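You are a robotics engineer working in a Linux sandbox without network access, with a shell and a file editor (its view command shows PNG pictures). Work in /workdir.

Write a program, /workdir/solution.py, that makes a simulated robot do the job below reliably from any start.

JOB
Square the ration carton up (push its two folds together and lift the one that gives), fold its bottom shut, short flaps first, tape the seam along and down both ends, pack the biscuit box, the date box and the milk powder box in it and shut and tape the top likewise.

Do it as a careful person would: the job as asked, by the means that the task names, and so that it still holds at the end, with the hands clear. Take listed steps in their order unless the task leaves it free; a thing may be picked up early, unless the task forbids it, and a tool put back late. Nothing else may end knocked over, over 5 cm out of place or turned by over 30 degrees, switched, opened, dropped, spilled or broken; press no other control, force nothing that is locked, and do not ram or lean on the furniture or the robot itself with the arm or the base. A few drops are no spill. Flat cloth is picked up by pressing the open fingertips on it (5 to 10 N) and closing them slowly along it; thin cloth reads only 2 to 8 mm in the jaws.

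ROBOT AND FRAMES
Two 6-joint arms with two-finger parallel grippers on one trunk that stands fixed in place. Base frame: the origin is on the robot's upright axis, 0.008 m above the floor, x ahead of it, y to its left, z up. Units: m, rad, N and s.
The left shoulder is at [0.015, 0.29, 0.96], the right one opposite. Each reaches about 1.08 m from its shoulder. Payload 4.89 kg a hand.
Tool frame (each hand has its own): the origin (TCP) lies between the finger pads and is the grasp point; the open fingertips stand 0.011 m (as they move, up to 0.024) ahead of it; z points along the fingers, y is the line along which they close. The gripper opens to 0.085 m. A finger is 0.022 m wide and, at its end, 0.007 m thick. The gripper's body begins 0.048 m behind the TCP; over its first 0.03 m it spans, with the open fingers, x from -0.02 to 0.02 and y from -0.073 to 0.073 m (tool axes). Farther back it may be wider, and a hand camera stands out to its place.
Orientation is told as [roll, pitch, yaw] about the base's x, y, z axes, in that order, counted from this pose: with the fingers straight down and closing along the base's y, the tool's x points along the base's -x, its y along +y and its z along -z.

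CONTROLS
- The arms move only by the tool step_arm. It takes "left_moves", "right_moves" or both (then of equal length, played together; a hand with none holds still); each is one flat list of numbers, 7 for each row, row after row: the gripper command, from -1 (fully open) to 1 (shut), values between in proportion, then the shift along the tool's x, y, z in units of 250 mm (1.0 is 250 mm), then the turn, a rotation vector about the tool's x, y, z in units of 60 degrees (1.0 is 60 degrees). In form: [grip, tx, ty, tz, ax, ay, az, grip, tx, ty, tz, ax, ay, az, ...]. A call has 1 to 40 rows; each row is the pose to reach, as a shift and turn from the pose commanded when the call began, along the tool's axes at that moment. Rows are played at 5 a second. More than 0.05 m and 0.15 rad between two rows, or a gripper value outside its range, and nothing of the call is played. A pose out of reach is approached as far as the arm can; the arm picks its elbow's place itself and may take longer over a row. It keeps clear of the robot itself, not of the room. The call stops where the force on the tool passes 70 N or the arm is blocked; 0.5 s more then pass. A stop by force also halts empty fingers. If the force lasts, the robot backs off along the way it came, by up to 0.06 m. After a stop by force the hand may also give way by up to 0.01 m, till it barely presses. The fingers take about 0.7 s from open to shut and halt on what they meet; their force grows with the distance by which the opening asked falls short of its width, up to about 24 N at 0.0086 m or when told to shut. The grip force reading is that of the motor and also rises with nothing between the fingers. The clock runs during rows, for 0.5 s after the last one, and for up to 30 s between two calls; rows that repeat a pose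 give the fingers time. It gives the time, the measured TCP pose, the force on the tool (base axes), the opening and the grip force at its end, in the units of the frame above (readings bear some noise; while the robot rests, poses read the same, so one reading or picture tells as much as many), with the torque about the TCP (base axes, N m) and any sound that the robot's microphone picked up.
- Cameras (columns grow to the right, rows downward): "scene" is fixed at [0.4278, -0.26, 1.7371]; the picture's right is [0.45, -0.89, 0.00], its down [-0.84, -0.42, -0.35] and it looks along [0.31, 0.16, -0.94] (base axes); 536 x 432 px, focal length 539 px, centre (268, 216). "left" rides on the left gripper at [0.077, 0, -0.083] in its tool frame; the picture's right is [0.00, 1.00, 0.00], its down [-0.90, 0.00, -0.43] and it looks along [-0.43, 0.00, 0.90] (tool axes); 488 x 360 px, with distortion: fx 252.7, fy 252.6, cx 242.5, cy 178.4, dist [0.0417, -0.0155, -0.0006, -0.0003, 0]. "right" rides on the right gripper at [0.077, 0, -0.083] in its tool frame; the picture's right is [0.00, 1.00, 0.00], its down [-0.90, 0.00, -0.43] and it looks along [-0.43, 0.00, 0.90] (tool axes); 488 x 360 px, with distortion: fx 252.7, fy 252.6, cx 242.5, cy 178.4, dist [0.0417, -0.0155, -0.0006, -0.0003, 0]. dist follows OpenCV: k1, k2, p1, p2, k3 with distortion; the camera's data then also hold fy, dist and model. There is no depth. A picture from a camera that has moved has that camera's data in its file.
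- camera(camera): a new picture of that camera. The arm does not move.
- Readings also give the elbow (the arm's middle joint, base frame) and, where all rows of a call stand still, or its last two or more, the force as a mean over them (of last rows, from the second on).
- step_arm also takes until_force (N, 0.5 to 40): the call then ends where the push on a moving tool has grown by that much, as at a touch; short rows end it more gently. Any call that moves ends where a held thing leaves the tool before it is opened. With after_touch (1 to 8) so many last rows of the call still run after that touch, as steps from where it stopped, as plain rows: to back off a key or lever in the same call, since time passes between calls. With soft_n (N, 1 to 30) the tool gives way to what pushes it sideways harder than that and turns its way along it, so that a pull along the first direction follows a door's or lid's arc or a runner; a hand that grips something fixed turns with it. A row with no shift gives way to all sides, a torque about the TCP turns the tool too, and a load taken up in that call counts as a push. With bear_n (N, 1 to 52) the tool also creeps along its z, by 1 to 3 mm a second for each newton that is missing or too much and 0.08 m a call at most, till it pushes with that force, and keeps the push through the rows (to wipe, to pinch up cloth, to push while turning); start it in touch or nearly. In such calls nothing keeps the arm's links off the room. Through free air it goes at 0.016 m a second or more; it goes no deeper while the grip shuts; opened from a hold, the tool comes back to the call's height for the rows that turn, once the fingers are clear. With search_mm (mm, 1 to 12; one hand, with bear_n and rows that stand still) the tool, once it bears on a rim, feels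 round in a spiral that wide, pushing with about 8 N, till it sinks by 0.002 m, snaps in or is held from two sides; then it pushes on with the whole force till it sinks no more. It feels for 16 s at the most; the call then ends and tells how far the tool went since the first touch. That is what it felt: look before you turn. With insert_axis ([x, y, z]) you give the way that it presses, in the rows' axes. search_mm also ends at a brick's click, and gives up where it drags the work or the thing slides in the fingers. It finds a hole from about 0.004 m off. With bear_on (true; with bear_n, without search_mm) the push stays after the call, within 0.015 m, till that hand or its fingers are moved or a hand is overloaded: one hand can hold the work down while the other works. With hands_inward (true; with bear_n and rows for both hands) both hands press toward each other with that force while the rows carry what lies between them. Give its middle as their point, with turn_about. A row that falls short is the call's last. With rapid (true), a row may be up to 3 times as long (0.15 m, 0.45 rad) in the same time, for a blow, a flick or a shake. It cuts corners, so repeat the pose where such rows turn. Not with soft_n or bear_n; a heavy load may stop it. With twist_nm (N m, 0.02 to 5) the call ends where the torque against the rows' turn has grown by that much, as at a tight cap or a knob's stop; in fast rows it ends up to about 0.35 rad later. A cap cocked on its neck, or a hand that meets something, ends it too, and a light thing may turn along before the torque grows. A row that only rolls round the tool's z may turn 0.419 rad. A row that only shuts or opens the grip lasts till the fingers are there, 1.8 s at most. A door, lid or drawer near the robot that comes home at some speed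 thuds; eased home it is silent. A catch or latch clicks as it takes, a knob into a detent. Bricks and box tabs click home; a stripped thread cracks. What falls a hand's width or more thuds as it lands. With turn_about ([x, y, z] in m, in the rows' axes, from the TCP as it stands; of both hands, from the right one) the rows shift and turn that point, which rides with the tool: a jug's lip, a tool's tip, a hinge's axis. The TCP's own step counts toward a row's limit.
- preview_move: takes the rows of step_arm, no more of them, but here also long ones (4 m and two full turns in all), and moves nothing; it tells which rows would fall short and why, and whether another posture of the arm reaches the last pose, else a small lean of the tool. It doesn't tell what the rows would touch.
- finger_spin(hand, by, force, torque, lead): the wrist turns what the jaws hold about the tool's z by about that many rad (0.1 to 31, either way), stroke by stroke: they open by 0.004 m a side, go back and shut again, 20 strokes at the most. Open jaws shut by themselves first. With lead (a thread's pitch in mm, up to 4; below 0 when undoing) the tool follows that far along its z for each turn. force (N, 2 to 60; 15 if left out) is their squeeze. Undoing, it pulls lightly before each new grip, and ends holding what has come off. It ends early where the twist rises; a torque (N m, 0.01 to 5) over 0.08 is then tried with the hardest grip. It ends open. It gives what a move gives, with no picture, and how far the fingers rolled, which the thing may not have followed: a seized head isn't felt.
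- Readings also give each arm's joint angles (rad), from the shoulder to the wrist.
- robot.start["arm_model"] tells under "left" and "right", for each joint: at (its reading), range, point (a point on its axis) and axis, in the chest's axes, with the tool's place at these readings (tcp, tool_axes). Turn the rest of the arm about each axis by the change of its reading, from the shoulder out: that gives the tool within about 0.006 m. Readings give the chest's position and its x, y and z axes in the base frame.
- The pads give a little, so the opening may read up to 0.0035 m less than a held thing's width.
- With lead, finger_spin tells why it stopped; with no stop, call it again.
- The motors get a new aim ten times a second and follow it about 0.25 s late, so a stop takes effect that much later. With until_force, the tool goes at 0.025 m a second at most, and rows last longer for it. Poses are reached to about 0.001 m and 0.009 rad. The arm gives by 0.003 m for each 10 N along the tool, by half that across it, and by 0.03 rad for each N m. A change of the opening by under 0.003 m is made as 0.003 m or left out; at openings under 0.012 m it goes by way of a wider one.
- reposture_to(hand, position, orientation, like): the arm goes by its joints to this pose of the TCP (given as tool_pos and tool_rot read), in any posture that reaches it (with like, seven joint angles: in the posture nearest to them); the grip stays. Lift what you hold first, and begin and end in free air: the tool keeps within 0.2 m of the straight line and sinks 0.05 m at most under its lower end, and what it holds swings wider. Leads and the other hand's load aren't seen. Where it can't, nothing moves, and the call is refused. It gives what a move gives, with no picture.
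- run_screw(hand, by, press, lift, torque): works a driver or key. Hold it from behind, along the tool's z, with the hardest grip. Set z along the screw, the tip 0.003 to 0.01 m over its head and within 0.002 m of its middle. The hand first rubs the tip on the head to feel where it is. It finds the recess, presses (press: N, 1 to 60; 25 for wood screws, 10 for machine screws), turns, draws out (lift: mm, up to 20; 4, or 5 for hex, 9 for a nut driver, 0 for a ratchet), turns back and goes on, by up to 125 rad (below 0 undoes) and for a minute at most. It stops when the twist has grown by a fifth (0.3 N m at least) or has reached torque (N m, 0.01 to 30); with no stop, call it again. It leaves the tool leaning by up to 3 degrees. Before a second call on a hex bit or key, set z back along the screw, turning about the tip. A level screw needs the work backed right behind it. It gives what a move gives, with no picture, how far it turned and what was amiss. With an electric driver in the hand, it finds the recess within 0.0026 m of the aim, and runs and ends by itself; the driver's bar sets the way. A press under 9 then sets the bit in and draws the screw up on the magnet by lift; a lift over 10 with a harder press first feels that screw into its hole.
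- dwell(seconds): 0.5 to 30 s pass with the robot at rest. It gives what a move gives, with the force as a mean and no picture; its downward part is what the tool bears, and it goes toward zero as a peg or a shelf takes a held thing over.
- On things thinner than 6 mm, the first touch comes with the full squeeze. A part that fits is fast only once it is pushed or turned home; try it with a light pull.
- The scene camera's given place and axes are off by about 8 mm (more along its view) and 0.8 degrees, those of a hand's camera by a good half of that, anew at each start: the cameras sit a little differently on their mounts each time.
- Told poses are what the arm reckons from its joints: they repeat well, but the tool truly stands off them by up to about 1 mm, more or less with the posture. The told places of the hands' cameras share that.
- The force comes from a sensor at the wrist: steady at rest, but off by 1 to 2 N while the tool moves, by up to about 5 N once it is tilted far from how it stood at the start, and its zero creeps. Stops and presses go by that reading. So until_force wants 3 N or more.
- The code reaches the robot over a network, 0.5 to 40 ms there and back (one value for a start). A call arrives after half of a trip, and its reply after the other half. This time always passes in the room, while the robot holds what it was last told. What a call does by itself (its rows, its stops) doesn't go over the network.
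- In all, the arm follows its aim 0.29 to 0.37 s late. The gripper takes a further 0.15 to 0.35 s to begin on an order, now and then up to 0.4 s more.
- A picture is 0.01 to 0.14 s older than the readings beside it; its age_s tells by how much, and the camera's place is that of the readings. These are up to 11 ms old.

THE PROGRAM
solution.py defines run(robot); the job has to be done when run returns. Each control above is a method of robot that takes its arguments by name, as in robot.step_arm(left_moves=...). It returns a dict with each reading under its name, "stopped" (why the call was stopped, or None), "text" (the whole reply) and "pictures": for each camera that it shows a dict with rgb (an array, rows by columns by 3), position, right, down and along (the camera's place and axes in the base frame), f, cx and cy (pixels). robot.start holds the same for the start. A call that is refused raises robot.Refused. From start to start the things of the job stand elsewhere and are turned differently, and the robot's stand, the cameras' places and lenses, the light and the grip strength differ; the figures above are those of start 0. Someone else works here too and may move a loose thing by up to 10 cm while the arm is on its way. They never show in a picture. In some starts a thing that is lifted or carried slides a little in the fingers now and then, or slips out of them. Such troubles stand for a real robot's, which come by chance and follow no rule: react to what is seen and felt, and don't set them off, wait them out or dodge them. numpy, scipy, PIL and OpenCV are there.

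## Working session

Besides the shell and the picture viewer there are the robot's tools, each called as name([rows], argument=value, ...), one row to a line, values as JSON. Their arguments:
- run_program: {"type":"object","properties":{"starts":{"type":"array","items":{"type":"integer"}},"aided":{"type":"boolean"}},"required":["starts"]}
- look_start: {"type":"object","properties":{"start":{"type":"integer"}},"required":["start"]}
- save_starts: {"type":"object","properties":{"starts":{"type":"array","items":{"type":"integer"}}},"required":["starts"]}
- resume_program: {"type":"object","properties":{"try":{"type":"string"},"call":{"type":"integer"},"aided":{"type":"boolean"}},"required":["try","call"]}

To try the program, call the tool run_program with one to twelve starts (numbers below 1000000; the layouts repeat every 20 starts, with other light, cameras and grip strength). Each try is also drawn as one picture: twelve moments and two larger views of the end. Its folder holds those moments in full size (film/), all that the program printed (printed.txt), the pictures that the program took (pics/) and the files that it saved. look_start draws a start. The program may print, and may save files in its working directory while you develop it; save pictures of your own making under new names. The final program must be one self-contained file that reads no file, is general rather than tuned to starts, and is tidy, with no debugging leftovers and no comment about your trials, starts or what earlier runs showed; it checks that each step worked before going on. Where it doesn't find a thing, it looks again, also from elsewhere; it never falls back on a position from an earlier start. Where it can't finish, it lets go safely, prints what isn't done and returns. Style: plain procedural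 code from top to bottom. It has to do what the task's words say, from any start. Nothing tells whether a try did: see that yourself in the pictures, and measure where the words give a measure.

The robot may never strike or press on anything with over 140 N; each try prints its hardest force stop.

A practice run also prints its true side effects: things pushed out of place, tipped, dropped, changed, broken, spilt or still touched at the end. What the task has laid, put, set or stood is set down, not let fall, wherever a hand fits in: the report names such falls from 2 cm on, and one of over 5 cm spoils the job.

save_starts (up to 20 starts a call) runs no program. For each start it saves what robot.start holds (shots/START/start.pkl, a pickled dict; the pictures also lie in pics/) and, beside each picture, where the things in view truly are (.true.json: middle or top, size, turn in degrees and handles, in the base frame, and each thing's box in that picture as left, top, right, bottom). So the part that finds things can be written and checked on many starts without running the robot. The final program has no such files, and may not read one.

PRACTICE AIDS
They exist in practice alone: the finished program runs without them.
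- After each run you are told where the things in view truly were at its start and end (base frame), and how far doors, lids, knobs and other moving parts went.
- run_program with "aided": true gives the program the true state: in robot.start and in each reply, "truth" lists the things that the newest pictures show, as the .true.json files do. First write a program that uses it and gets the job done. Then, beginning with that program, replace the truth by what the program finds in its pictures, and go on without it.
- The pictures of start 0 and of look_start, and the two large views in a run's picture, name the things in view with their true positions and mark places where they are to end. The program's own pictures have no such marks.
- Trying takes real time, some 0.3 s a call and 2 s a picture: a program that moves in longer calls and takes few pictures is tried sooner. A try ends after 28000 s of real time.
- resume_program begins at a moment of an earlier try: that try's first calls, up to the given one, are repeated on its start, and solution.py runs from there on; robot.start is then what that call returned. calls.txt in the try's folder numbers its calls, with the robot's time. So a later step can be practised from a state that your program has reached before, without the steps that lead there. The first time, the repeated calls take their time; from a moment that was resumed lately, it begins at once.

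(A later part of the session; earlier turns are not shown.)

```bash
cd /workdir && cat lib0.py
```

```text
import numpy as np, cv2, json
from scipy.spatial.transform import Rotation as Rot, Slerp
R0 = np.diag([-1.0, 1.0, -1.0])
S = {}
def unit(v):
    v = np.asarray(v, float); return v / np.linalg.norm(v)
def frame(z, y):
    z = unit(z); y = np.asarray(y, float); y = unit(y - z * (y @ z))
    return np.column_stack([np.cross(y, z), y, z])
def meas(h):
    r = S['r']
    return np.array(r[h + '_tool_pos']), Rot.from_euler('xyz', r[h + '_tool_rot']).as_matrix() @ R0
def init(robot):
    S['robot'] = robot; S['r'] = robot.start
    for h in ('left', 'right'):
        S[h] = meas(h); S[h + 'g'] = -1.0
def rows_for(h, poses, grips):
    p0, Q0 = S[h]; out = []
    for (p, Q), g in zip(poses, grips):
        out += [float(g)] + list(Q0.T @ (p - p0) / 0.25) + list(Rot.from_matrix(Q0.T @ Q).as_rotvec() / np.radians(60))
    return [float(x) for x in out]
def interp(a, b, t):
    rv = Rot.from_matrix(a[1].T @ b[1]).as_rotvec()
    return a[0] + (b[0] - a[0]) * t, a[1] @ Rot.from_rotvec(rv * t).as_matrix()
def move(left=None, right=None, lg=None, rg=None, step=0.04, turn=0.13, **kw):
    tg = {'left': left, 'right': right}; gs = {'left': lg, 'right': rg}
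    hs = [h for h in tg if tg[h] is not None or gs[h] is not None]
    n = 1
    for h in hs:
        if tg[h] is None: tg[h] = S[h]
        tg[h] = (np.array(tg[h][0], float), tg[h][1])
        if gs[h] is not None: S[h + 'g'] = gs[h]
        n = max(n, int(np.ceil(np.linalg.norm(tg[h][0] - S[h][0]) / step)), int(np.ceil(Rot.from_matrix(S[h][1].T @ tg[h][1]).magnitude() / turn)))
    path = {h: [interp(S[h], tg[h], (i + 1) / n) for i in range(n)] for h in hs}
    return play(**path, **kw)
def lookpose(target, along, dist, right):
    # camera looks along `along` at target from dist
    a = unit(along); rr = np.asarray(right, float); rr = unit(rr - a * (rr @ a))
    d = np.cross(a, rr)
    C = np.column_stack([rr, d, a]); Ct = np.column_stack([[0, 1, 0], unit([-0.903, 0, -0.429]), unit([-0.429, 0, 0.903])])
    Q = C @ Ct.T
    return np.asarray(target) - a * dist - Q @ np.array([0.077, 0, -0.083]), Q
np.set_printoptions(precision=4, suppress=True, linewidth=200)
UP = np.array([0, 0, 1.0])
LOG = open('log.txt', 'w')
def log(*a):
    print(*a, file=LOG); LOG.flush()
def gw(w):
    return float(np.clip(1 - 2 * w / 0.085, -1, 1))
def rot(axis, deg):
    return Rot.from_rotvec(unit(axis) * np.radians(deg)).as_matrix()
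def play(left=None, right=None, **kw):
    path = {h: p for h, p in (('left', left), ('right', right)) if p is not None}
    n = len(list(path.values())[0]); k = 0
    while k < n:
        a = {h + '_moves': rows_for(h, path[h][k:k + 40], [S[h + 'g']] * 40) for h in path}
        S['r'] = r = S['robot'].step_arm(**a, **kw)
        for h in path: S[h] = path[h][k:k + 40][-1]
        if r['stopped'] or 'out of reach' in r['text']:
            log('STOP', r['stopped'], '' if r['stopped'] else [l for l in r['text'].split('\n') if 'reach' in l])
            for h in SIDE: S[h] = meas(h)
            if r['stopped'] and 'left the tool' in r['stopped']:
                k += max(int(r['stopped'].split('row ')[1].split()[0].strip(':')) - 2, 0); continue
            break
        k += 40
    return r
def truth(r=None):
    return {t['name'].replace('ration carton ', ''): t for t in (r or S['r']).get('truth', [])}
def st(tag='', cam=None):
    r = S['r']; T = truth(S['robot'].camera(camera=cam) if cam else r)
    ab = lambda n: ''.join(w[0] for w in n.split())
    c = T.get('ration carton', {})
    extra = [l for l in r['text'].split('\n') if not any(l.startswith(k) for k in ('time', 'left_', 'right_', 'chest', 'left joints', 'right joints'))]
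    log(tag, 't=%.1f' % r['time_s'], 'FL', r['left_wrist_force'], 'FR', r['right_wrist_force'], 'dL', np.round(1000 * (meas('left')[0] - S['left'][0]), 1), 'dR', np.round(1000 * (meas('right')[0] - S['right'][0]), 1), np.round(np.degrees(Rot.from_matrix(meas('right')[1] @ S['right'][1].T).as_rotvec()), 1), ' '.join('%s=%.0f' % (ab(n), t['now']) for n, t in sorted(T.items()) if 'now' in t), c.get('centre'), c.get('yaw'), c.get('tilt'), [e[:150] for e in extra if 'as much as' not in e] or '')

def yawv(d):
    return np.array([np.cos(np.radians(d)), np.sin(np.radians(d)), 0])
def shift_box(name, to, yaw):
    t = truth(S['robot'].start)[name]; p = np.array(t['centre']) + 0.008 * UP
    y = yawv(t['yaw'] + 90); y = y if y[1] > 0 else -y
    Q = frame(-UP, y)
    move(left=(p + 0.1 * UP, Q), lg=-1); move(left=(p, Q), step=0.02)
    r = move(lg=gw(t['size'][1] - 0.003)); log('grip', r['left_grip_width'], r['left_gripper_force'])
    move(left=(p + 0.1 * UP, Q)); Q = frame(-UP, yawv(yaw + 90)); p = np.array([to[0], to[1], p[2]])
    r = move(left=(p + 0.1 * UP, Q)); log('grip', r['left_grip_width'], r['left_gripper_force'], r['left_wrist_force']); move(left=(p, Q), step=0.02); move(lg=-1); move(left=(p + 0.15 * UP, Q))
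SIDE = {'left': -1.0, 'right': 1.0}
LIM = np.array([[-2.967, 2.967], [-1.658, 1.954], [0.035, 2.862], [-1.151, 4.764], [-2.967, 2.967], [-3.054, 3.054]])
def ik(h, p, Q):
    sg = SIDE[h]; z = Q[:, 2]
    W = p - 0.242 * z - np.array([0.06, -0.42 * sg, 0.96])
    rho = np.hypot(W[0], W[1])
    if rho < 0.14: return None
    th = np.arctan2(W[1], W[0]) - sg * np.arcsin(0.134 / rho)
    e = np.array([np.cos(th), np.sin(th), 0]); n = np.array([-e[1], e[0], 0])
    q5 = np.arccos(np.clip(sg * (z @ n), -1, 1))
    a = unit(np.cross(z, n))
    V = W - 0.1 * a; r, hgt = V @ e, V[2]
    c = (r * r + hgt * hgt - 0.425 ** 2 - 0.392 ** 2) / (2 * 0.425 * 0.392)
    if abs(c) > 1: return None
    q3 = np.arccos(c); q2 = np.arctan2(r, hgt) - np.arctan2(0.392 * np.sin(q3), 0.425 + 0.392 * c)
    q4 = (q2 + q3 + np.arctan2(a[2], a @ e) + 1.33) % (2 * np.pi) - 1.33
    q6 = sg * np.arctan2(np.cross(-a, Q[:, 0]) @ z, -a @ Q[:, 0])
    return np.array([sg * th, q2, q3, q4, q5, q6])
def travel(h, p1, Q1, step=0.04):
    p0, Q0 = S[h]; qa = ik(h, p0, Q0)[5]; qb = ik(h, p1, Q1)[5]
    ax = np.cross(Q0[:, 2], Q1[:, 2]); ang = np.arctan2(np.linalg.norm(ax), Q0[:, 2] @ Q1[:, 2]); ax = ax / (np.linalg.norm(ax) + 1e-12)
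    n = int(np.ceil(max(np.linalg.norm(p1 - p0) / step, 1)))
    while True:
        path = []
        for t in np.linspace(0, 1, n + 1):
            p = p0 + (p1 - p0) * t; Q = Rot.from_rotvec(ax * ang * t).as_matrix() @ Q0
            d = SIDE[h] * (qa + (qb - qa) * t - ik(h, p, Q)[5])
            path.append((p, Q @ Rot.from_rotvec([0, 0, d]).as_matrix()))
        if max(Rot.from_matrix(a[1].T @ b[1]).magnitude() for a, b in zip(path, path[1:])) < 0.14: break
        n += 1
    return play(**{h: path[1:]})
def lean(d, deg):
    return -UP * np.cos(np.radians(deg)) + unit(d) * np.sin(np.radians(deg))
def at(P, Q, local):
    return P - Q @ np.array(local, float), Q
def cframe():
    T = truth(S['robot'].camera(camera='scene'))
    t = T['front top flap'] if 'front top flap' in T else T['front bottom flap']; sg = 1 if 'front top flap' in T else -1
    ex = unit(t['axis']) * sg; ey = np.cross(UP, ex)
    return np.array(t['pivot']) - sg * 0.0505 * ey - 0.002 * UP, ex, ey
def down(h, d=0.03, f=4):
    return move(**{h: (S[h][0] - d * UP, S[h][1])}, step=0.002, until_force=f)
def nudge(**k):
    kw = {a: b for a, b in k.items() if a not in SIDE}
    return move(**{h: (S[h][0] + k[h], S[h][1]) for h in k if h in SIDE}, **kw)
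def roll(c, ex, h0, h1, sq=0.003):
    ey = np.cross(UP, ex)
    def pose(h, psi, z, gap):
        sg = SIDE[h]; Q = rot(ex, psi) @ frame(lean(-sg * ex, 40), -sg * ey)
        return at(c + z * UP + sg * (0.1237 + gap) * ex, Q, [-0.011, 0, 0.019])
    def both(psi, z, gap, **k): return move(**{h: pose(h, psi, z, gap) for h in SIDE}, **k)
    both(40, h0 + 0.2, 0.06, lg=gw(0.06), rg=gw(0.06)); both(40, h0, 0.04); both(40, h0, 0.008, step=0.01); st('near')
    both(40, h0, 0.0, step=0.002); st('zero'); both(40, h0, -sq, step=0.002); st('sq', 'scene')
    both(40, 0.18, -sq, step=0.01); st('up')
    play(**{h: [pose(h, a, 0.18, -sq) for a in np.linspace(40, -50, 30)] for h in SIDE}); st('turned', 'scene')
    both(-50, h1, -sq, step=0.005); st('down'); both(-50, h1, 0.04, step=0.004); st('free'); both(-50, h1 + 0.2, 0.06); both(0, h1 + 0.2, 0.06); st('up', 'scene')
def tip(P, Q, n, w=0.0):
    # fingertips' middle over P, resting on a plane through P with outward normal n
    d = Q.T @ n
    return P + n * (0.011 * abs(d[0]) + (w / 2 + 0.007) * abs(d[1])) - Q[:, 2] * 0.024, Q
def short_pose(C, ex, h, a, r=0.06, gap=0.0):
    sg = SIDE[h]; ey = np.cross(UP, ex); t = np.radians(a)
    n = sg * ex * np.cos(t) + UP * np.sin(t); d = -sg * ex * np.sin(t) + UP * np.cos(t)
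    Q = frame(lean(-sg * ex, np.interp(a, [0, 90, 135], [45, 30, 15])), -sg * ey)
    return tip(C + 0.047 * UP + sg * 0.122 * ex + r * d + (0.002 + gap) * n, Q, n)
def long_pose(C, ex, h, a, r=0.06, gap=0.0):
    sg = SIDE[h]; ey = np.cross(UP, ex); t = np.radians(a)
    n = sg * ey * np.cos(t) + UP * np.sin(t); d = -sg * ey * np.sin(t) + UP * np.cos(t)
    Q = rot(ex, -sg * np.interp(a, [0, 90], [25, 10])) @ frame(lean(-sg * ex, 35), -sg * ey)
    return tip(C + 0.051 * UP + sg * 0.087 * ey + r * d + (0.002 + gap) * n, Q, n)
def cup():
    T = truth(S['robot'].camera(camera='scene'))
    ex = yawv(T['ration carton']['yaw']); a, b = np.array(T['left wall']['centre']), np.array(T['right wall']['centre'])
    return (a + b) / 2, unit((b - a) * [1, 1, 0])
def flap(hinge, out, a, r, gap=0.0):
    t = np.radians(a); n = out * np.cos(t) + UP * np.sin(t)
    return hinge + r * (UP * np.cos(t) - out * np.sin(t)) + (0.002 + gap) * n, n
def shut(C, ex):
    ey = np.cross(UP, ex)
    def RS(a, gap=0.0):
        P, n = flap(C + 0.047 * UP + 0.122 * ex + 0.015 * ey, ex, a, np.interp(a, [0, 90], [0.06, 0.04]), gap)
        return tip(P, frame(lean(-ex, 45), -ey), n)
    QS = frame(lean(-ey, 12), -ex)
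    def LS(a, gap=0.0):
        P, n = flap(C + 0.047 * UP - 0.122 * ex + 0.015 * ey, -ex, a, np.interp(a, [40, 90], [0.068, 0.0795]), gap)
        return at(P + 0.002 * UP, QS, [0, 0.0425, 0.011])
    def RL(a, gap=0.0, r=0.065):
        P, n = flap(C + 0.051 * UP - 0.087 * ey + 0.04 * ex, -ey, a, r, gap)
        return tip(P, rot(ex, np.interp(a, [0, 90], [20, 5])) @ frame(lean(-ex, 40), -ey), n)
    QL = frame(lean(ex, 30), ey)
    def LL(a, gap=0.0):
        P, n = flap(C + 0.051 * UP + 0.087 * ey - 0.02 * ex, ey, a, np.interp(a, [40, 90], [0.068, 0.0445]), gap)
        return at(P, QL, [0.011, 0.0425, 0.011])
    def over(P, z): return P[0] + z * UP, P[1]
    move(left=over(LS(0, 0.015), 0.06), right=over(RS(0, 0.02), 0.06), lg=-1, rg=1)
    move(left=LS(0, 0.015), right=RS(0, 0.015)); move(left=LS(0), right=RS(0)); st('pre')
    A = np.linspace(0, 94, 30)
    play(left=[LS(a) for a in A], right=[RS(np.interp(a, [0, 30, 65], [0, 35, 95])) for a in A]); st('shorts', 'scene')
    nudge(right=0.12 * UP + 0.05 * ex); st('handed')
    move(right=over(RL(0, 0.015), 0.06)); move(right=RL(0, 0.015)); move(right=RL(0)); st('pre')
    if play(right=[RL(a) for a in np.linspace(0, 30, 8)], until_force=15)['stopped']: return
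    st('30'); play(right=[RL(a) for a in np.linspace(30, 65, 8)]); st('65', 'scene')
    nudge(left=0.02 * UP, step=0.005); nudge(left=0.11 * UP); st('left out')
    play(right=[RL(a) for a in np.linspace(65, 90, 8)]); st('90'); move(right=RL(90, -0.003)); st('press')
    move(left=over(LL(0, 0.015), 0.06)); move(left=LL(0, 0.015)); move(left=LL(0)); st('pre')
    play(left=[LL(a) for a in np.linspace(0, 45, 12)]); st('45')
    play(left=[LL(a) for a in np.linspace(45, 90, 12)]); st('90', 'scene'); move(left=LL(90, -0.004)); st('press')
    nudge(right=0.1 * UP + 0.05 * ex); st('right out', 'scene')
TG = np.radians(48); QG = frame([np.sin(TG), 0, -np.cos(TG)], [0, -1, 0]); PG = np.array([-0.192, 0.033, 0.003])
def hand(p, G): return p + G @ PG, G @ QG
def gun(s, phi):
    f = np.radians(phi); u = -np.sin(f) * s - np.cos(f) * UP; v = -np.cos(f) * s + np.sin(f) * UP
    return np.column_stack([u, v, np.cross(u, v)])
def get_gun(centre, yaw):
    u = yawv(yaw); G = np.column_stack([u, np.cross(UP, u), UP])
    p, Q = hand(np.array(centre) + G @ [0.1415, -0.0505, 0], G)
    move(rg=gw(0.05)); travel('right', p + 0.3 * UP, Q)
    move(right=(p + 0.08 * UP, Q)); move(right=(p, Q), step=0.01)
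    r = move(rg=1); log(r['right_grip_width'], r['right_gripper_force'])
    r = move(right=(p + 0.3 * UP, Q), step=0.02); st('lifted', 'right')
def chain(a, b, r, n):
    return np.column_stack([np.linspace(a, b, n), np.full(n, r)])
def body(h, p, Q):
    q = ik(h, p, Q)
    if q is None: return None
    sg = SIDE[h]; e = yawv(np.degrees(sg * q[0])); n = sg * np.cross(UP, e); z = Q[:, 2]
    sh = np.array([0.06, -0.42 * sg, 0.96]); el = sh + 0.425 * (np.sin(q[1]) * e + np.cos(q[1]) * UP)
    w1 = el + 0.392 * (np.sin(q[1] + q[2]) * e + np.cos(q[1] + q[2]) * UP); W = p - 0.242 * z
    return np.vstack([chain(sh + 0.138 * n, el + 0.138 * n, 0.055, 9), chain(el + 0.147 * n, el + 0.027 * n, 0.055, 3), chain(el, w1, 0.04, 10),
        chain(w1 - 0.013 * n, w1 + 0.134 * n, 0.042, 4), chain(w1 + 0.134 * n, W, 0.046, 3), chain(W - 0.02 * z, p - 0.11 * z, 0.042, 4),
        chain(p - 0.055 * z - 0.05 * Q[:, 1], p - 0.055 * z + 0.05 * Q[:, 1], 0.024, 3), [[*(p + Q @ [0.077, 0, -0.083]), 0.02]]])
def gap(A, B):
    return (np.linalg.norm(A[:, None, :3] - B[None, :, :3], axis=2) - A[:, None, 3] - B[None, :, 3]).min()
def gun_body(p, Q):
    G = Q @ QG.T; o = p - G @ PG
    return np.vstack([chain(o + G @ [-0.17, 0.033, 0], o + G @ [-0.285, 0.033, 0], 0.02, 4), [[*(o + G @ [-0.1065, 0.0595, 0]), 0.06], [*(o + G @ [-0.03, 0.01, 0]), 0.035]]])
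def over(P, z): return P[0] + z * UP, P[1]
def swing(C0, ex0, C1, ex1):
    def pose(h, t, z):
        a = np.degrees(np.arctan2(np.cross(ex0, ex1)[2], ex0 @ ex1)); ex = rot(UP, a * t) @ ex0
        return C0 + (C1 - C0) * t + SIDE[h] * 0.122 * ex + (0.115 + z) * UP, frame(-UP, -ex)
    move(**{h: pose(h, 0, 0.07) for h in SIDE}, lg=gw(0.06), rg=gw(0.06)); move(**{h: pose(h, 0, 0) for h in SIDE}, step=0.015); st('around')
    move(lg=gw(0.012), rg=gw(0.012)); r = move(lg=1, rg=1); st('pinched'); log(r['left_grip_width'], r['right_grip_width'], r['left_gripper_force'])
    move(**{h: pose(h, 0, 0.06) for h in SIDE}, step=0.015); st('up')
    play(**{h: [pose(h, t, 0.06) for t in np.linspace(0, 1, 20)] for h in SIDE}); st('swung')
    move(**{h: pose(h, 1, 0) for h in SIDE}, step=0.008); st('down', 'scene')
    move(lg=gw(0.04), rg=gw(0.04)); move(**{h: pose(h, 1, 0.07) for h in SIDE}); st('free')
def shut(C, s):
    b = np.cross(s, UP)
    def RS(a, gap=0.0):
        P, n = flap(C + 0.047 * UP + 0.122 * s, s, a, np.interp(a, [0, 90], [0.06, 0.04]), gap)
        return tip(P, rot(UP, 20) @ frame(lean(-s, 45), b), n)
    def LS(a, gap=0.0):
        P, n = flap(C + 0.047 * UP - 0.122 * s - 0.004 * b, -s, a, np.interp(a, [40, 90], [0.068, 0.0795]), gap)
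        return at(P, frame(lean(-b, 15), s), [-0.011, -0.0425, 0.011])
    def RL(a, gap=0.0):
        P, n = flap(C + 0.051 * UP - 0.087 * b - 0.03 * s, -b, a, 0.065, gap)
        return tip(P, frame(lean(b, np.interp(a, [50, 90], [55, 35])), s), n)
    def LL(a, gap=0.0):
        P, n = flap(C + 0.051 * UP + 0.087 * b + 0.04 * s, b, a, np.interp(a, [40, 90], [0.066, 0.062]), gap)
        return at(P, frame(lean(-s, 20), b), [0.011, 0.025, 0.021])
    move(lg=-1, rg=1)
    move(left=over(S['left'], 0.05), right=(S['right'][0] - 0.25 * b + 0.15 * s, S['right'][1]))
    move(left=over(LS(0, 0.015), 0.06)); move(right=over(RS(0, 0.02), 0.06))
    move(left=LS(0, 0.015), right=RS(0, 0.015)); move(left=LS(0), right=RS(0)); st('pre')
    A = np.linspace(0, 94, 30)
    play(left=[LS(a) for a in A], right=[RS(np.interp(a, [0, 30, 65], [0, 35, 95])) for a in A]); st('shorts', 'scene')
    nudge(right=0.13 * UP + 0.03 * s); st('handed')
    move(right=over(RL(0, 0.03), 0.06)); move(right=RL(0, 0.015)); move(right=RL(0)); st('pre')
    play(right=[RL(a) for a in np.linspace(0, 30, 8)])
    st('30'); play(right=[RL(a) for a in np.linspace(30, 58, 8)]); st('58', 'scene')
    nudge(left=0.02 * UP + 0.005 * b, step=0.005); nudge(left=0.11 * UP + 0.02 * b); st('left out')
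    move(left=over(LL(0, 0.03), 0.06))
    play(right=[RL(a) for a in np.linspace(58, 90, 8)]); st('90'); move(right=RL(90, -0.005)); st('press')
    move(left=LL(0, 0.015)); move(left=LL(0)); st('pre')
    play(left=[LL(a) for a in np.linspace(0, 45, 12)]); st('45')
    play(left=[LL(a) for a in np.linspace(45, 90, 12)]); st('90', 'scene'); move(left=LL(90, -0.007)); st('press')
    nudge(right=0.1 * UP - 0.05 * b); move(left=LL(90, -0.007)); st('right out', 'left')
def shut(C, s):
    b = np.cross(s, UP)
    def near(a, gap=0.0):
        P, n = flap(C + 0.047 * UP + 0.122 * s, s, a, np.interp(a, [0, 90], [0.06, 0.04]), gap)
        return tip(P, frame(lean(-s, 45), b), n)
    def far(a, gap=0.0):
        P, n = flap(C + 0.047 * UP - 0.122 * s + 0.011 * b, -s, a, np.interp(a, [40, 90], [0.068, 0.0795]), gap)
        return at(P, frame(lean(-b, 10), s), [-0.011, -0.0425, 0.011])
    def pinch(a, back=0.0):
        R = rot(np.cross(UP, b), a); Q = R @ frame(lean(-s, 40), b)
        return at(C + 0.051 * UP - 0.087 * b + 0.105 * s + R @ (0.075 * UP), Q, [0, 0, back])
    def first(a, gap=0.0):
        P, n = flap(C + 0.051 * UP - 0.087 * b - 0.03 * s, -b, a, 0.06, gap)
        return tip(P, frame(lean(b, 30), s), n)
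    def second(a, gap=0.0):
        P, n = flap(C + 0.051 * UP + 0.087 * b + 0.055 * s, b, a, np.interp(a, [40, 90], [0.07, 0.062]), gap)
        return at(P, frame(lean(-s, 20), b), [0.011, 0.025, 0.021])
    move(left=over(near(0, 0.02), 0.06), right=over(far(0, 0.015), 0.06), lg=1, rg=-1)
    move(left=near(0, 0.015), right=far(0, 0.015)); move(left=near(0), right=far(0)); st('pre')
    A = np.linspace(0, 94, 30)
    play(right=[far(a) for a in A], left=[near(np.interp(a, [0, 30, 65], [0, 35, 95])) for a in A]); st('shorts', 'scene')
    nudge(left=0.11 * UP + 0.05 * s); st('handed')
    move(left=pinch(0, 0.06), lg=gw(0.04)); move(left=pinch(0), step=0.02); move(lg=gw(0.012)); r = move(lg=1); st('pinched'); log(r['left_grip_width'])
    play(left=[pinch(a) for a in np.linspace(0, 30, 8)])
    st('30'); r = play(left=[pinch(a) for a in np.linspace(30, 62, 8)]); st('62', 'scene'); log(r['left_grip_width'])
    nudge(right=0.02 * UP + 0.005 * b, step=0.005); nudge(right=0.06 * UP + 0.01 * b); st('right out')
    move(right=first(62, 0.04), rg=1); move(right=first(62, 0.01)); move(right=first(62, -0.001), step=0.004); st('taken')
    move(lg=gw(0.015)); move(left=pinch(62, 0.06), step=0.015); st('left out')
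    play(right=[first(a) for a in np.linspace(62, 90, 8)]); st('90'); move(right=first(90, -0.005)); st('press')
    move(left=over(pinch(30, 0.09), 0.06))
    move(left=over(second(0, 0.02), 0.06), lg=gw(0.05))
    move(left=second(0, 0.015)); move(left=second(0)); st('pre')
    play(left=[second(a) for a in np.linspace(0, 45, 12)]); st('45')
    play(left=[second(a) for a in np.linspace(45, 90, 12)]); st('90', 'scene'); move(left=second(90, -0.007)); st('press')
    nudge(right=0.1 * UP - 0.05 * b); move(left=second(90, -0.007)); st('right out', 'left')
def okpose(h, p, Q, zmin):
    q = ik(h, p, Q)
    if q is None or (q < LIM[:, 0] + 0.1).any() or (q > LIM[:, 1] - 0.1).any() or not 0.3 < q[4] < 2.8 or q[2] < 0.4: return False
    B = body(h, p, Q)
    return (B[:, 2] - B[:, 3]).min() > zmin and p[2] > zmin + 0.03
```

```bash
cd /workdir && for f in e5.py e6.py e7.py e12.py e13.py sl.sh last.sh t11.py mont.py; do echo "=== $f"; cat $f; done
```

```text
=== e5.py
def run(robot):
    init(robot)
    shift_box('milk powder box', (0.80, 0.33), 0); shift_box('date box', (0.80, 0.2), 0); shift_box('biscuit box', (0.65, 0.35), 0)
    c, ex, ey = cframe()
    Q = frame(-UP, ey); QR = frame(-UP, -ey)
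    move(left=(c - 0.07 * ex + 0.1 * UP, Q), right=(c + 0.2 * ex + 0.1 * UP, QR), lg=gw(0.05), rg=gw(0.05))
    nudge(left=-0.06 * UP, right=-0.055 * UP); down('left'); down('right'); nudge(left=-0.002 * UP, right=-0.002 * UP); st('press')
    z = [S[h][0][2] - c[2] for h in SIDE]
    c = np.array([0.55, -0.08, c[2]]); ex = yawv(-90); ey = yawv(0); Q = frame(-UP, ey); QR = frame(-UP, -ey)
    move(left=(c - 0.07 * ex + z[0] * UP, Q), right=(c + 0.2 * ex + z[1] * UP, QR), step=0.01); st('dragged')
    nudge(left=0.03 * UP, right=0.03 * UP)
    move(left=(c - 0.145 * ex + 0.07 * UP, Q), right=(c + 0.315 * ex + 0.07 * UP, QR))
    c, ex, ey = cframe(); log(c, ex)
    QL = frame(lean(ex, 18), ey); QR = frame(-UP, -ey)
    move(left=at(c - 0.126 * ex + 0.015 * UP, QL, [-0.011, 0, 0.022]), right=at(c + 0.297 * ex + 0.008 * UP, QR, [-0.011, 0, 0.022]), step=0.02)
    down('left'); down('right'); nudge(left=0.0007 * UP + 0.006 * ex, right=0.001 * UP)
    nudge(right=-0.03 * ex, step=0.002, until_force=5); st('touch')
    p0 = meas('right')[0]
    arc = lambda a: np.cos(np.radians(a)) * ex + np.sin(np.radians(a)) * UP
    nudge(right=-0.02 * ex, step=0.002); st('pushed')
    def pose(a):
        return p0 + 0.17 * (arc(a) - arc(2.5)) - ex * np.interp(a, [6, 30], [0.02, 0.0]), QR
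    play(right=[pose(a) for a in np.linspace(2.5, 10, 20)]); st('10')
    play(right=[pose(a) for a in np.linspace(10, 70, 30)]); st('70')
    play(right=[pose(a) for a in np.linspace(70, 85, 10)]); st('85')
    play(right=[pose(a) for a in np.linspace(85, 32, 20)]); st('32')
    nudge(left=0.03 * UP - 0.02 * ex, right=0.02 * ex - 0.03 * UP, step=0.004); st('free', 'scene')
    c, ex, ey = cframe()
    QL = frame(lean(ey, 45), -ex)
    nudge(left=0.08 * UP - 0.2 * ey)
    move(left=at(c - 0.17 * ey + 0.05 * ex + 0.06 * UP, QL, [0.011, 0, 0.022]))
    move(left=at(c - 0.124 * ey + 0.05 * ex + 0.012 * UP, QL, [0.011, 0, 0.022]), step=0.01); st('in')
    down('left'); nudge(left=-0.004 * UP); st('pinned', 'scene')
    def pose(a):
        Q = frame(lean(-ex, np.interp(a, [20, 90, 150], [40, 25, -20])), -ey)
        return at(c + 0.12 * ex + 0.0035 * UP + np.interp(a, [20, 70], [0.165, 0.15]) * arc(a) + 0.0035 * arc(a - 90), Q, [-0.011, 0, 0.022])
    p, Q = pose(10); move(right=(p + 0.04 * ex, Q), step=0.01); move(right=(p, Q), step=0.01); st('under')
    play(right=[pose(a) for a in np.linspace(10, 90, 30)]); st('90')
    for top, back in [(120, 55), (135, 65)]:
        play(right=[pose(a) for a in np.linspace(90, top, 15)]); st('top %d' % top)
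        play(right=[pose(a) for a in np.linspace(top, back, 20)]); st('back')
        play(right=[pose(a) for a in np.linspace(back, 90, 10)]); st('90')
    play(right=[pose(a) for a in np.linspace(90, 135, 15)]); st('top', 'scene')
    S['r'] = robot.dwell(seconds=20); st('dwelt')
    play(right=[pose(a) for a in np.linspace(top, back, 20)]); st('back')
    S['r'] = robot.dwell(seconds=20); st('dwelt', 'scene')
=== e6.py
def run(robot):
    init(robot)
    S['leftg'] = S['rightg'] = gw(0.05)
    c, ex, ey = cframe(); log(c, ex)
    QL = frame(-UP, ey); QR = frame(-UP, -ey)
    move(left=at(c - 0.126 * ex + 0.015 * UP, QL, [-0.011, 0, 0.022]), right=at(c + 0.297 * ex + 0.015 * UP, QR, [-0.011, 0, 0.022]), step=0.02)
    down('left'); down('right'); nudge(left=0.0015 * UP + 0.006 * ex, right=0.0015 * UP)
    nudge(right=-0.03 * ex, step=0.002, until_force=5); st('touch')
    p0 = meas('right')[0]; l0 = meas('left')[0]; tipL = l0 + QL @ [-0.011, 0, 0.022]
    arc = lambda a: np.cos(np.radians(a)) * ex + np.sin(np.radians(a)) * UP
    nudge(right=-0.011 * ex, left=0.011 * ex, step=0.001); st('pushed')
    def pr(a):
        return p0 + 0.17 * (arc(a) - arc(2.5)) - ex * np.interp(a, [6, 30], [0.011, 0.0]), QR
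    def pl(a):
        return at(tipL + ex * np.interp(a, [6, 30], [0.011, 0.0]), frame(lean(ex, np.interp(a, [35, 70], [0, 20])), ey), [-0.011, 0, 0.022])
    def go(a, b, n):
        play(left=[pl(x) for x in np.linspace(a, b, n)], right=[pr(x) for x in np.linspace(a, b, n)]); st(b)
    go(2.5, 10, 20); go(10, 30, 15); go(30, 60, 15); go(60, 80, 10); go(80, 85, 5); go(85, 32, 20)
    nudge(left=0.03 * UP - 0.02 * ex, right=0.02 * ex - 0.03 * UP, step=0.004); st('free', 'scene')
    c, ex, ey = cframe()
    QL = frame(lean(ey, 45), -ex)
    nudge(left=0.08 * UP - 0.2 * ey)
    move(left=at(c - 0.17 * ey + 0.05 * ex + 0.06 * UP, QL, [0.011, 0, 0.022]))
    move(left=at(c - 0.124 * ey + 0.05 * ex + 0.012 * UP, QL, [0.011, 0, 0.022]), step=0.01); st('in')
    down('left'); nudge(left=-0.004 * UP); st('pinned', 'scene')
    def pose(a):
        Q = frame(lean(-ex, np.interp(a, [20, 90, 150], [40, 25, -20])), -ey)
        return at(c + 0.12 * ex + 0.0035 * UP + np.interp(a, [20, 70], [0.165, 0.15]) * arc(a) + 0.0035 * arc(a - 90), Q, [-0.011, 0, 0.022])
    p, Q = pose(10); move(right=(p + 0.04 * ex, Q), step=0.01); move(right=(p, Q), step=0.01); st('under')
    play(right=[pose(a) for a in np.linspace(10, 90, 30)]); st('90')
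    for top, back in [(120, 55), (135, 65)]:
        play(right=[pose(a) for a in np.linspace(90, top, 15)]); st('top %d' % top)
        play(right=[pose(a) for a in np.linspace(top, back, 20)]); st('back')
        play(right=[pose(a) for a in np.linspace(back, 90, 10)]); st('90')
    play(right=[pose(a) for a in np.linspace(90, 135, 15)]); st('top', 'scene')
    S['r'] = robot.dwell(seconds=20); st('dwelt')
    play(right=[pose(a) for a in np.linspace(top, back, 20)]); st('back')
    S['r'] = robot.dwell(seconds=20); st('dwelt', 'scene')
=== e7.py
def run(robot):
    init(robot)
    S['leftg'] = S['rightg'] = gw(0.05)
    c, ex, ey = cframe(); log(c, ex)
    nudge(left=0.01 * UP, right=0.03 * ex); nudge(left=-0.05 * ey + 0.03 * UP, right=0.1 * UP); nudge(left=0.25 * UP, right=0.05 * UP)
    roll(c, ex, 0.089, 0.136)
=== e12.py
def run(robot):
    init(robot)
    s = yawv(162); C = np.array([0.53, 0.03, 0.877])
    S['leftg'] = S['rightg'] = gw(0.04)
    b = np.cross(s, UP)
    nudge(left=0.05 * UP + 0.05 * s, right=0.05 * UP)
    travel('right', S['right'][0], frame(-UP, s))
    shut(C, s)
=== e13.py
def run(robot):
    init(robot)
    s = yawv(162); C = np.array([0.526, 0.032, 0.877]); b = np.cross(s, UP)
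    S['leftg'] = gw(0.05); S['rightg'] = 1
    top = C + 0.0528 * UP
    def G(x, z, phi): return hand(top + x * s + z * UP, gun(s, phi))
    get_gun([0.49, -0.603, 0.769], 15)
    travel('right', *G(-0.16, 0.05, -10)); st('over', 'right')
    nudge(left=-0.006 * UP, step=0.003); st('lp')
    x0 = -0.132
    move(right=G(-0.15, -0.06, -10)); move(right=G(x0, -0.06, -10), step=0.002); st('press')
    for z in (-0.04, -0.02, 0):
        move(right=G(x0, z, -10), step=0.004); st(z)
    R = 0.0095
    play(right=[G(x0 + R - R * np.cos(a), R * np.sin(a), -10) for a in np.linspace(0, np.pi / 2, 8)]); st('edge')
    for x in (-0.11, -0.07, -0.01):
        move(right=G(x, R, -10), step=0.004); st(x)
    st('end', 'scene'); st('end', 'right')
    nudge(left=0.03 * UP + 0.01 * s, step=0.005); st('left off')
    QL = frame(lean(-b, 40), s)
    P = top + 0.06 * b + 0.03 * s
    nudge(left=0.1 * b + 0.02 * UP)
    travel('left', *tip(P + 0.03 * UP, QL, UP)); move(left=tip(P - 0.006 * UP, QL, UP), step=0.005); st('hold')
    for x, f in ((0.03, 0), (0.08, 25), (0.12, 50)):
        move(right=G(x, R, f), step=0.004); st(x)
    st('edge', 'scene')
    play(right=[G(-x0 - R + R * np.sin(a), R * np.cos(a), 50 + 20 * a / (np.pi / 2)) for a in np.linspace(0, np.pi / 2, 8)]); st('edge')
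    for z in (-0.02, -0.04, -0.06):
        move(right=G(-x0, z, 70), step=0.004); st(z)
    st('down', 'scene')
    for f in (65, 60, 55, 50):
        move(right=G(-x0 + 0.0005 * (65 - f), -0.06, f), step=0.004); st(f)
    for x in (0.15, 0.17, 0.2):
        move(right=G(x, -0.06 + (x - 0.14), 50), step=0.004); st(x)
    move(right=G(0.2, 0.1, 30), step=0.01); st('up', 'right')
    nudge(left=0.1 * UP + 0.05 * b); st('end', 'scene')
=== sl.sh
#!/bin/bash
d=$(/workdir/last.sh); cut -c1-${2:-230} $d/log.txt | sed -E 's/ [a-z]{2}f=-?0//g' | grep -v 'STOP stopped in row.*as much as'; [ -n "$1" ] && python3 mont.py v/a.png 3 1 $(ls $d/pics/*.png | grep -v 000_ | tail -$1)
=== last.sh
#!/bin/bash
ls -d /workdir/runs/* | sort | tail -1
=== t11.py
import pickle, time, sys
from p1 import *
from ortho import truths, mont, Image
class R:
    def camera(self,camera): return st
ims=[]
for s in map(int,sys.argv[1:]):
    st=pickle.load(open(f'shots/{s}/start.pkl','rb')); T=truths(s); t0=time.time()
    S.update(robot=R(),reply=st,mount={},cast={},table=0.74); THINGS.clear()
    o=[]
    for h in SIDE:
        try: calibrate(h); o.append(str(np.round(S['mount'][h]*1000).astype(int)))
        except RuntimeError: o.append('cal?')
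    pics=[picture(c) for c in ('scene','left','right')]
    g=block([0.65,-0.15],heading(-90),FLAT)
    for n in ('carton',*BOXES,'tape gun','leaflet'):
        f=see_leaflet(pics[:1],THINGS['carton']) if n=='leaflet' else next(filter(None,(see(p,n,g,0.7) for p in pics)),None)
        t=T.get({'carton':'ration carton','tape gun':'red tape gun'}.get(n,n))
        if f: THINGS[n]=f
        if f and t:
            c=np.array(t['centre'])+(0.085*heading(t['yaw']) if n=='carton' else 0)
            o.append('%s %2.0f %3.0f %.2f'%(n[0],1000*np.linalg.norm((f['at']-c)[:2]),(angle_from(heading(t['yaw']),f['axis'])+90)%180-90,f['fit']))
        else: o.append(n[0]+(' ?      %.2f'%f['fit'] if f else ' NONE       '))
    tb=see_table(pics[:1]); print(s,' | '.join(o),'%.0fs'%(time.time()-t0))
    pickle.dump((dict(THINGS),tb),open(f'v/things{s}.pkl','wb'))
    im=(255*(pics[0]['rgb']/255.)**0.7).astype(np.uint8)
    for th in (tb,THINGS['leaflet']):
        P=th['at']+(np.array([[-.5,-.5,0],[.5,-.5,0],[.5,.5,0],[-.5,.5,0]])*th['size'])@block_axes(th).T
        cv2.polylines(im,[np.stack(project(pics[0],P),-1).astype(np.int32)],True,(255,0,0),2)
    Image.fromarray(im).save(f'v/tb{s:02d}.png')
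=== mont.py
import sys
from PIL import Image, ImageDraw
def mont(files,out,cols=3,scale=1.0,labels=None):
    ims=[Image.open(f).convert('RGB') if isinstance(f,str) else f for f in files]
    w=max(i.size[0] for i in ims);h=max(i.size[1] for i in ims)
    w=int(w*scale);h=int(h*scale)
    rows=(len(ims)+cols-1)//cols
    M=Image.new('RGB',(w*cols,h*rows))
    for k,i in enumerate(ims):
        i=i.resize((int(i.size[0]*scale),int(i.size[1]*scale)),Image.LANCZOS)
        d=ImageDraw.Draw(i); d.text((3,3),labels[k] if labels else (files[k][-28:] if isinstance(files[k],str) else str(k)),fill=(255,255,0))
        M.paste(i,((k%cols)*w,(k//cols)*h))
    M.save(out)
if __name__=='__main__':
    mont(sys.argv[4:],sys.argv[1],int(sys.argv[2]),float(sys.argv[3]))
```

```bash
cd /workdir && cat t6.py; python3 t6.py; cat t2.py; cat ortho.py; python3 - <<'E'
import json
for t in json.load(open('shots/16/pics/000_scene.true.json')) if isinstance(json.load(open('shots/16/pics/000_scene.true.json')),list) else [json.load(open('shots/16/pics/000_scene.true.json'))]:
    print(json.dumps(t)[:3800])
E
```

```text
from ortho import *
for s in range(20):
    T=truths(s); st=pickle.load(open(f'shots/{s}/start.pkl','rb'))
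    o=[]
    for n in ('ration carton','biscuit box','date box','milk powder box','red tape gun','leaflet'):
        t=T.get(n); o.append('%5.2f %5.2f %4.0f'%(*t['centre'][:2],t['yaw']) if t else ' '*16)
    print('%2d'%s,' | '.join(o),'| L %.2f %.2f R %.2f %.2f'%(*st['left_tool_pos'][:2],*st['right_tool_pos'][:2]))
 0  0.70 -0.19  -49 |  0.49  0.05 -106 |  0.73  0.07  -52 |  0.61  0.16  -49 |                  |                  | L 0.55 0.11 R 0.58 -0.42
 1  0.43 -0.28 -101 |  0.40  0.05 -140 |  0.40 -0.08 -157 |  0.62 -0.04  108 |  0.37 -0.72   -1 |  0.80 -0.44 -101 | L 0.56 0.02 R 0.56 -0.50
 2  0.66 -0.14  -69 |  0.46  0.02  163 |  0.53  0.10  -44 |  0.65  0.16  170 |  0.92 -0.40   30 |                  | L 0.54 0.16 R 0.65 -0.36
 3  0.53 -0.18  -82 |  0.33  0.14   74 |  0.47  0.10   60 |  0.63  0.18 -163 |  0.64 -0.54   13 |  0.85 -0.13  -77 | L 0.53 0.17 R 0.67 -0.31
 4                  |  0.47  0.19   33 |  0.52  0.05 -174 |  0.62  0.17  -28 |  0.47 -0.53   16 |  0.78 -0.19  -86 | L 0.61 0.29 R 0.61 -0.26
 5  0.48 -0.12  -88 |  0.43  0.24 -172 |  0.38  0.09   76 |  0.59  0.19   45 |  0.55 -0.48   16 |  0.81 -0.06  -85 | L 0.63 0.29 R 0.65 -0.27
 6  0.71 -0.14  -84 |  0.66  0.18  -88 |  0.75  0.08 -150 |  0.92  0.13  -61 |  0.66 -0.50    9 |                  | L 0.59 0.16 R 0.62 -0.29
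 7                  |  0.53  0.20  -42 |  0.80  0.13 -159 |  0.68  0.09  -87 |  0.49 -0.47   -8 |  0.81 -0.23 -112 | L 0.65 0.30 R 0.64 -0.29
 8  0.58 -0.19  -78 |  0.50  0.03  -14 |  0.44  0.17 -122 |  0.61  0.20 -108 |  0.72 -0.60    6 |  0.86 -0.30  -86 | L 0.60 0.19 R 0.62 -0.42
 9                  |  0.49  0.11   99 |  0.61  0.09   45 |  0.77  0.10  170 |  0.81 -0.52    2 |  0.98 -0.18  -86 | L 0.73 0.28 R 0.72 -0.30
10                  |  0.66  0.04   70 |  0.68  0.22    1 |  0.47  0.07   15 |  0.76 -0.58   39 |                  | L 0.67 0.23 R 0.60 -0.40
11                  |  0.82  0.04  -12 |  0.82  0.22  150 |  0.94 -0.04   27 |  0.53 -0.51  -35 |  0.95 -0.45 -124 | L 0.55 0.11 R 0.61 -0.41
12                  |  0.34  0.08  -77 |  0.46  0.13   62 |  0.63  0.08  -85 |                  |  0.85 -0.15  -73 | L 0.69 0.26 R 0.60 -0.32
13  0.42 -0.16 -102 |  0.43  0.17 -135 |  0.46  0.03  146 |  0.61  0.20   28 |  0.41 -0.66   21 |  0.72 -0.19  -85 | L 0.57 0.21 R 0.54 -0.33
14  0.51 -0.21  -95 |  0.33 -0.13  -91 |  0.56  0.07   98 |  0.65  0.11  -75 |  0.52 -0.59    7 |  0.84 -0.32  -98 | L 0.55 0.12 R 0.56 -0.44
15  0.51 -0.18  -88 |  0.53  0.07   23 |  0.46  0.22  -50 |  0.67  0.10  178 |  0.69 -0.51   16 |  0.82 -0.16  -76 | L 0.63 0.18 R 0.54 -0.35
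16  0.42 -0.17  -85 |  0.30  0.15  -78 |  0.41  0.02  152 |  0.53  0.14  -12 |  0.49 -0.60   15 |  0.82 -0.21  -85 | L 0.55 0.12 R 0.54 -0.42
17  0.46 -0.17 -100 |  0.37  0.06 -117 |  0.49  0.02  146 |  0.57  0.16 -175 |  0.47 -0.66   19 |  0.78 -0.24 -113 | L 0.65 0.14 R 0.51 -0.35
18                  |  0.43  0.16 -143 |  0.55  0.28 -138 |  0.69  0.20   22 |  0.51 -0.48   10 |  0.87 -0.13  -90 | L 0.69 0.40 R 0.53 -0.17
19  0.48 -0.18 -104 |  0.37  0.06 -104 |  0.53  0.03 -130 |  0.65  0.20 -179 |  0.49 -0.69   26 |  0.83 -0.33 -105 | L 0.65 0.20 R 0.61 -0.36
import numpy as np, cv2, pickle
from ortho import *
ims=[]
for s in range(20):
    T=truths(s); st=pickle.load(open(f'shots/{s}/start.pkl','rb')); pic=st['pictures']['scene']
    z=T['biscuit box']['foot_top_z'][0]
    res=0.0045
    X,Y=np.meshgrid(np.arange(1.3,0.1,-res),np.arange(0.65,-0.85,-res),indexing='ij')
    uv=proj(pic,np.stack([X,Y,np.full_like(X,z)],-1).reshape(-1,3)).reshape(*X.shape,2).astype(np.float32)
    im=cv2.remap(np.ascontiguousarray(pic['rgb'][...,::-1]),uv[...,0],uv[...,1],cv2.INTER_LINEAR)
    im=(255*(im/255.)**0.7).astype(np.uint8)
    px=lambda x,y:(int((0.65-y)/res),int((1.3-x)/res))
    cv2.drawMarker(im,px(0.53,0.03),(0,255,0),markerSize=10)
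    cv2.putText(im,str(s),(5,20),0,0.7,(0,255,255),2); ims.append(im)
cv2.imwrite('v/a.png',np.vstack([np.hstack(ims[i:i+5]) for i in range(0,20,5)]))
import numpy as np, cv2, pickle, json
from PIL import Image
from mont import mont
def proj(pic,P):
    d=P-pic['position']; z=d@pic['along']; x=d@pic['right']/z; y=d@pic['down']/z
    if 'dist' in pic:
        k1,k2,p1,p2,k3=pic['dist']; r2=np.minimum(x*x+y*y,3); s=1+k1*r2+k2*r2**2+k3*r2**3
        x,y=x*s+2*p1*x*y+p2*(r2+2*x*x), y*s+p1*(r2+2*y*y)+2*p2*x*y
    return np.stack([pic['f']*x+pic['cx'],pic.get('fy',pic['f'])*y+pic['cy']],-1)
def ortho(pic,z,x0=0,x1=1.35,y0=-0.95,y1=0.65,res=0.004):
    X,Y=np.meshgrid(np.arange(x1,x0,-res),np.arange(y1,y0,-res),indexing='ij')
    uv=proj(pic,np.stack([X,Y,np.full_like(X,z)],-1)).astype(np.float32)
    return cv2.remap(pic['rgb'],uv[...,0],uv[...,1],cv2.INTER_LINEAR)
def truths(s):
    T={}
    for c in ('scene','left','right'):
        for t in json.load(open(f'shots/{s}/pics/000_{c}.true.json'))['things']: T.setdefault(t['name'],t)
    return T
def loadpic(f):
    d=json.load(open(f[:-4]+'.json')); d={k:(np.array(v) if isinstance(v,list) else v) for k,v in d.items()}; d['rgb']=np.array(Image.open(f).convert('RGB')); return d
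if __name__=='__main__':
    ims=[]
    for s in range(20):
        d=pickle.load(open(f'shots/{s}/start.pkl','rb')); T=truths(s)
        z=T['biscuit box']['foot_top_z'][0]
        im=ortho(d['pictures']['scene'],z)
        px=lambda p:(int((0.65-p[1])/0.004),int((1.35-p[0])/0.004))
        for n in('leaflet','red tape gun'):
            if n in T:
                t=T[n];a=np.radians(t['yaw']);u=np.array([np.cos(a),np.sin(a)])*t['size'][0]/2;v=np.array([-np.sin(a),np.cos(a)])*t['size'][1]/2;c=np.array(t['centre'][:2])
                cv2.polylines(im,[np.array([px(c+u+v),px(c+u-v),px(c-u-v),px(c-u+v)])],True,(0,255,0))
        for y in(-.42,.42): cv2.circle(im,px((0.06,y)),5,(255,0,0),-1)
        ims.append(Image.fromarray(im)); p=d['pictures']['scene']; print(s,p['position'],p['along'],p['f'],d['left_tool_pos'],d['right_tool_pos'])
    mont(ims,'v/a.png',5,1)
{"time_s": 0.0, "things": [{"name": "ration carton", "centre": [0.419, -0.167, 0.742], "size": [0.24, 0.101, 0.004], "yaw": -85.0, "tilt": 0, "foot_top_z": [0.74, 0.744]}, {"name": "biscuit box", "centre": [0.298, 0.154, 0.758], "size": [0.12, 0.05, 0.036], "yaw": -78.0, "tilt": 0, "foot_top_z": [0.74, 0.776], "box": [119, 326, 190, 379]}, {"name": "ration carton inside", "top": [0.375, -0.171, 0.829], "size": [0.228, 0.158], "yaw": -85.0}, {"name": "date box", "centre": [0.413, 0.021, 0.756], "size": [0.09, 0.054, 0.032], "yaw": 152.0, "tilt": 0, "foot_top_z": [0.74, 0.772], "box": [190, 252, 229, 304]}, {"name": "milk powder box", "centre": [0.532, 0.141, 0.76], "size": [0.11, 0.052, 0.04], "yaw": -12.0, "tilt": 0, "foot_top_z": [0.74, 0.78], "box": [124, 209, 155, 266]}, {"name": "ration carton back top flap", "centre": [0.529, -0.327, 0.752], "handles": [[0.563, -0.324, 0.752]], "moves": "turns", "axis": [-0.1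, 1.0, 0.0], "pivot": [0.486, -0.331, 0.752], "now": 0.0, "shut_open": [90.0, 0.0], "box": [298, 153, 413, 222]}, {"name": "ration carton back wall", "centre": [0.435, -0.336, 0.752], "moves": "turns", "axis": [-1.0, -0.1, 0.0], "pivot": [0.447, -0.456, 0.75], "now": 178.0, "shut_open": [90.0, 0.0], "box": [311, 186, 435, 268]}, {"name": "red tape gun", "centre": [0.49, -0.603, 0.769], "size": [0.307, 0.125, 0.058], "yaw": 15.0, "tilt": 0, "foot_top_z": [0.74, 0.798], "handles": [[0.405, -0.645, 0.769]], "box": [441, 110, 536, 227]}, {"name": "ration carton back bottom flap", "centre": [0.342, -0.345, 0.752], "handles": [[0.311, -0.387, 0.752]], "moves": "turns", "axis": [0.1, -1.0, 0.0], "pivot": [0.385, -0.341, 0.752], "now": 0.0, "shut_open": [90.0, 0.0], "box": [332, 229, 453, 306]}, {"name": "ration carton front top flap", "centre": [0.512, -0.158, 0.742], "handles": [[0.547, -0.155, 0.742]], "moves": "turns", "axis": [0.1, -1.0, 0.0], "pivot": [0.469, -0.162, 0.742], "now": 0.0, "shut_open": [90.0, 0.0], "box": [224, 189, 312, 225]}, {"name": "leaflet", "centre": [0.819, -0.214, 0.873], "size": [0.42, 0.193, 0.265], "yaw": -85.0, "tilt": 0, "foot_top_z": [0.74, 1.006], "box": [154, 0, 369, 152]}, {"name": "ration carton left top flap", "centre": [0.505, -0.124, 0.749], "handles": [[0.54, -0.12, 0.749]], "moves": "turns", "axis": [-0.1, 0.99, -0.03], "pivot": [0.462, -0.128, 0.749], "now": 0.0, "shut_open": [90.0, 0.0], "box": [224, 190, 310, 252]}, {"name": "ration carton left wall", "centre": [0.416, -0.132, 0.749], "moves": "turns", "axis": [-1.0, -0.1, 0.0], "pivot": [0.424, -0.217, 0.75], "now": 2.0, "shut_open": [90.0, 0.0], "box": [236, 225, 329, 295]}, {"name": "ration carton front bottom flap", "centre": [0.326, -0.176, 0.742], "handles": [[0.287, -0.141, 0.742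]], "moves": "turns", "axis": [-0.1, 1.0, 0.0], "pivot": [0.369, -0.172, 0.742], "now": 0.0, "shut_open": [90.0, 0.0], "box": [268, 267, 374, 337]}, {"name": "ration carton left bottom flap", "centre": [0.326, -0.141, 0.749], "handles": [[0.294, -0.171, 0.75]], "moves": "turns", "axis": [0.1, -0.99, 0.03], "pivot": [0.369, -0.137, 0.749], "now": 0.0, "shut_open": [90.0, 0.0], "box": [253, 266, 344, 335]}]}
```

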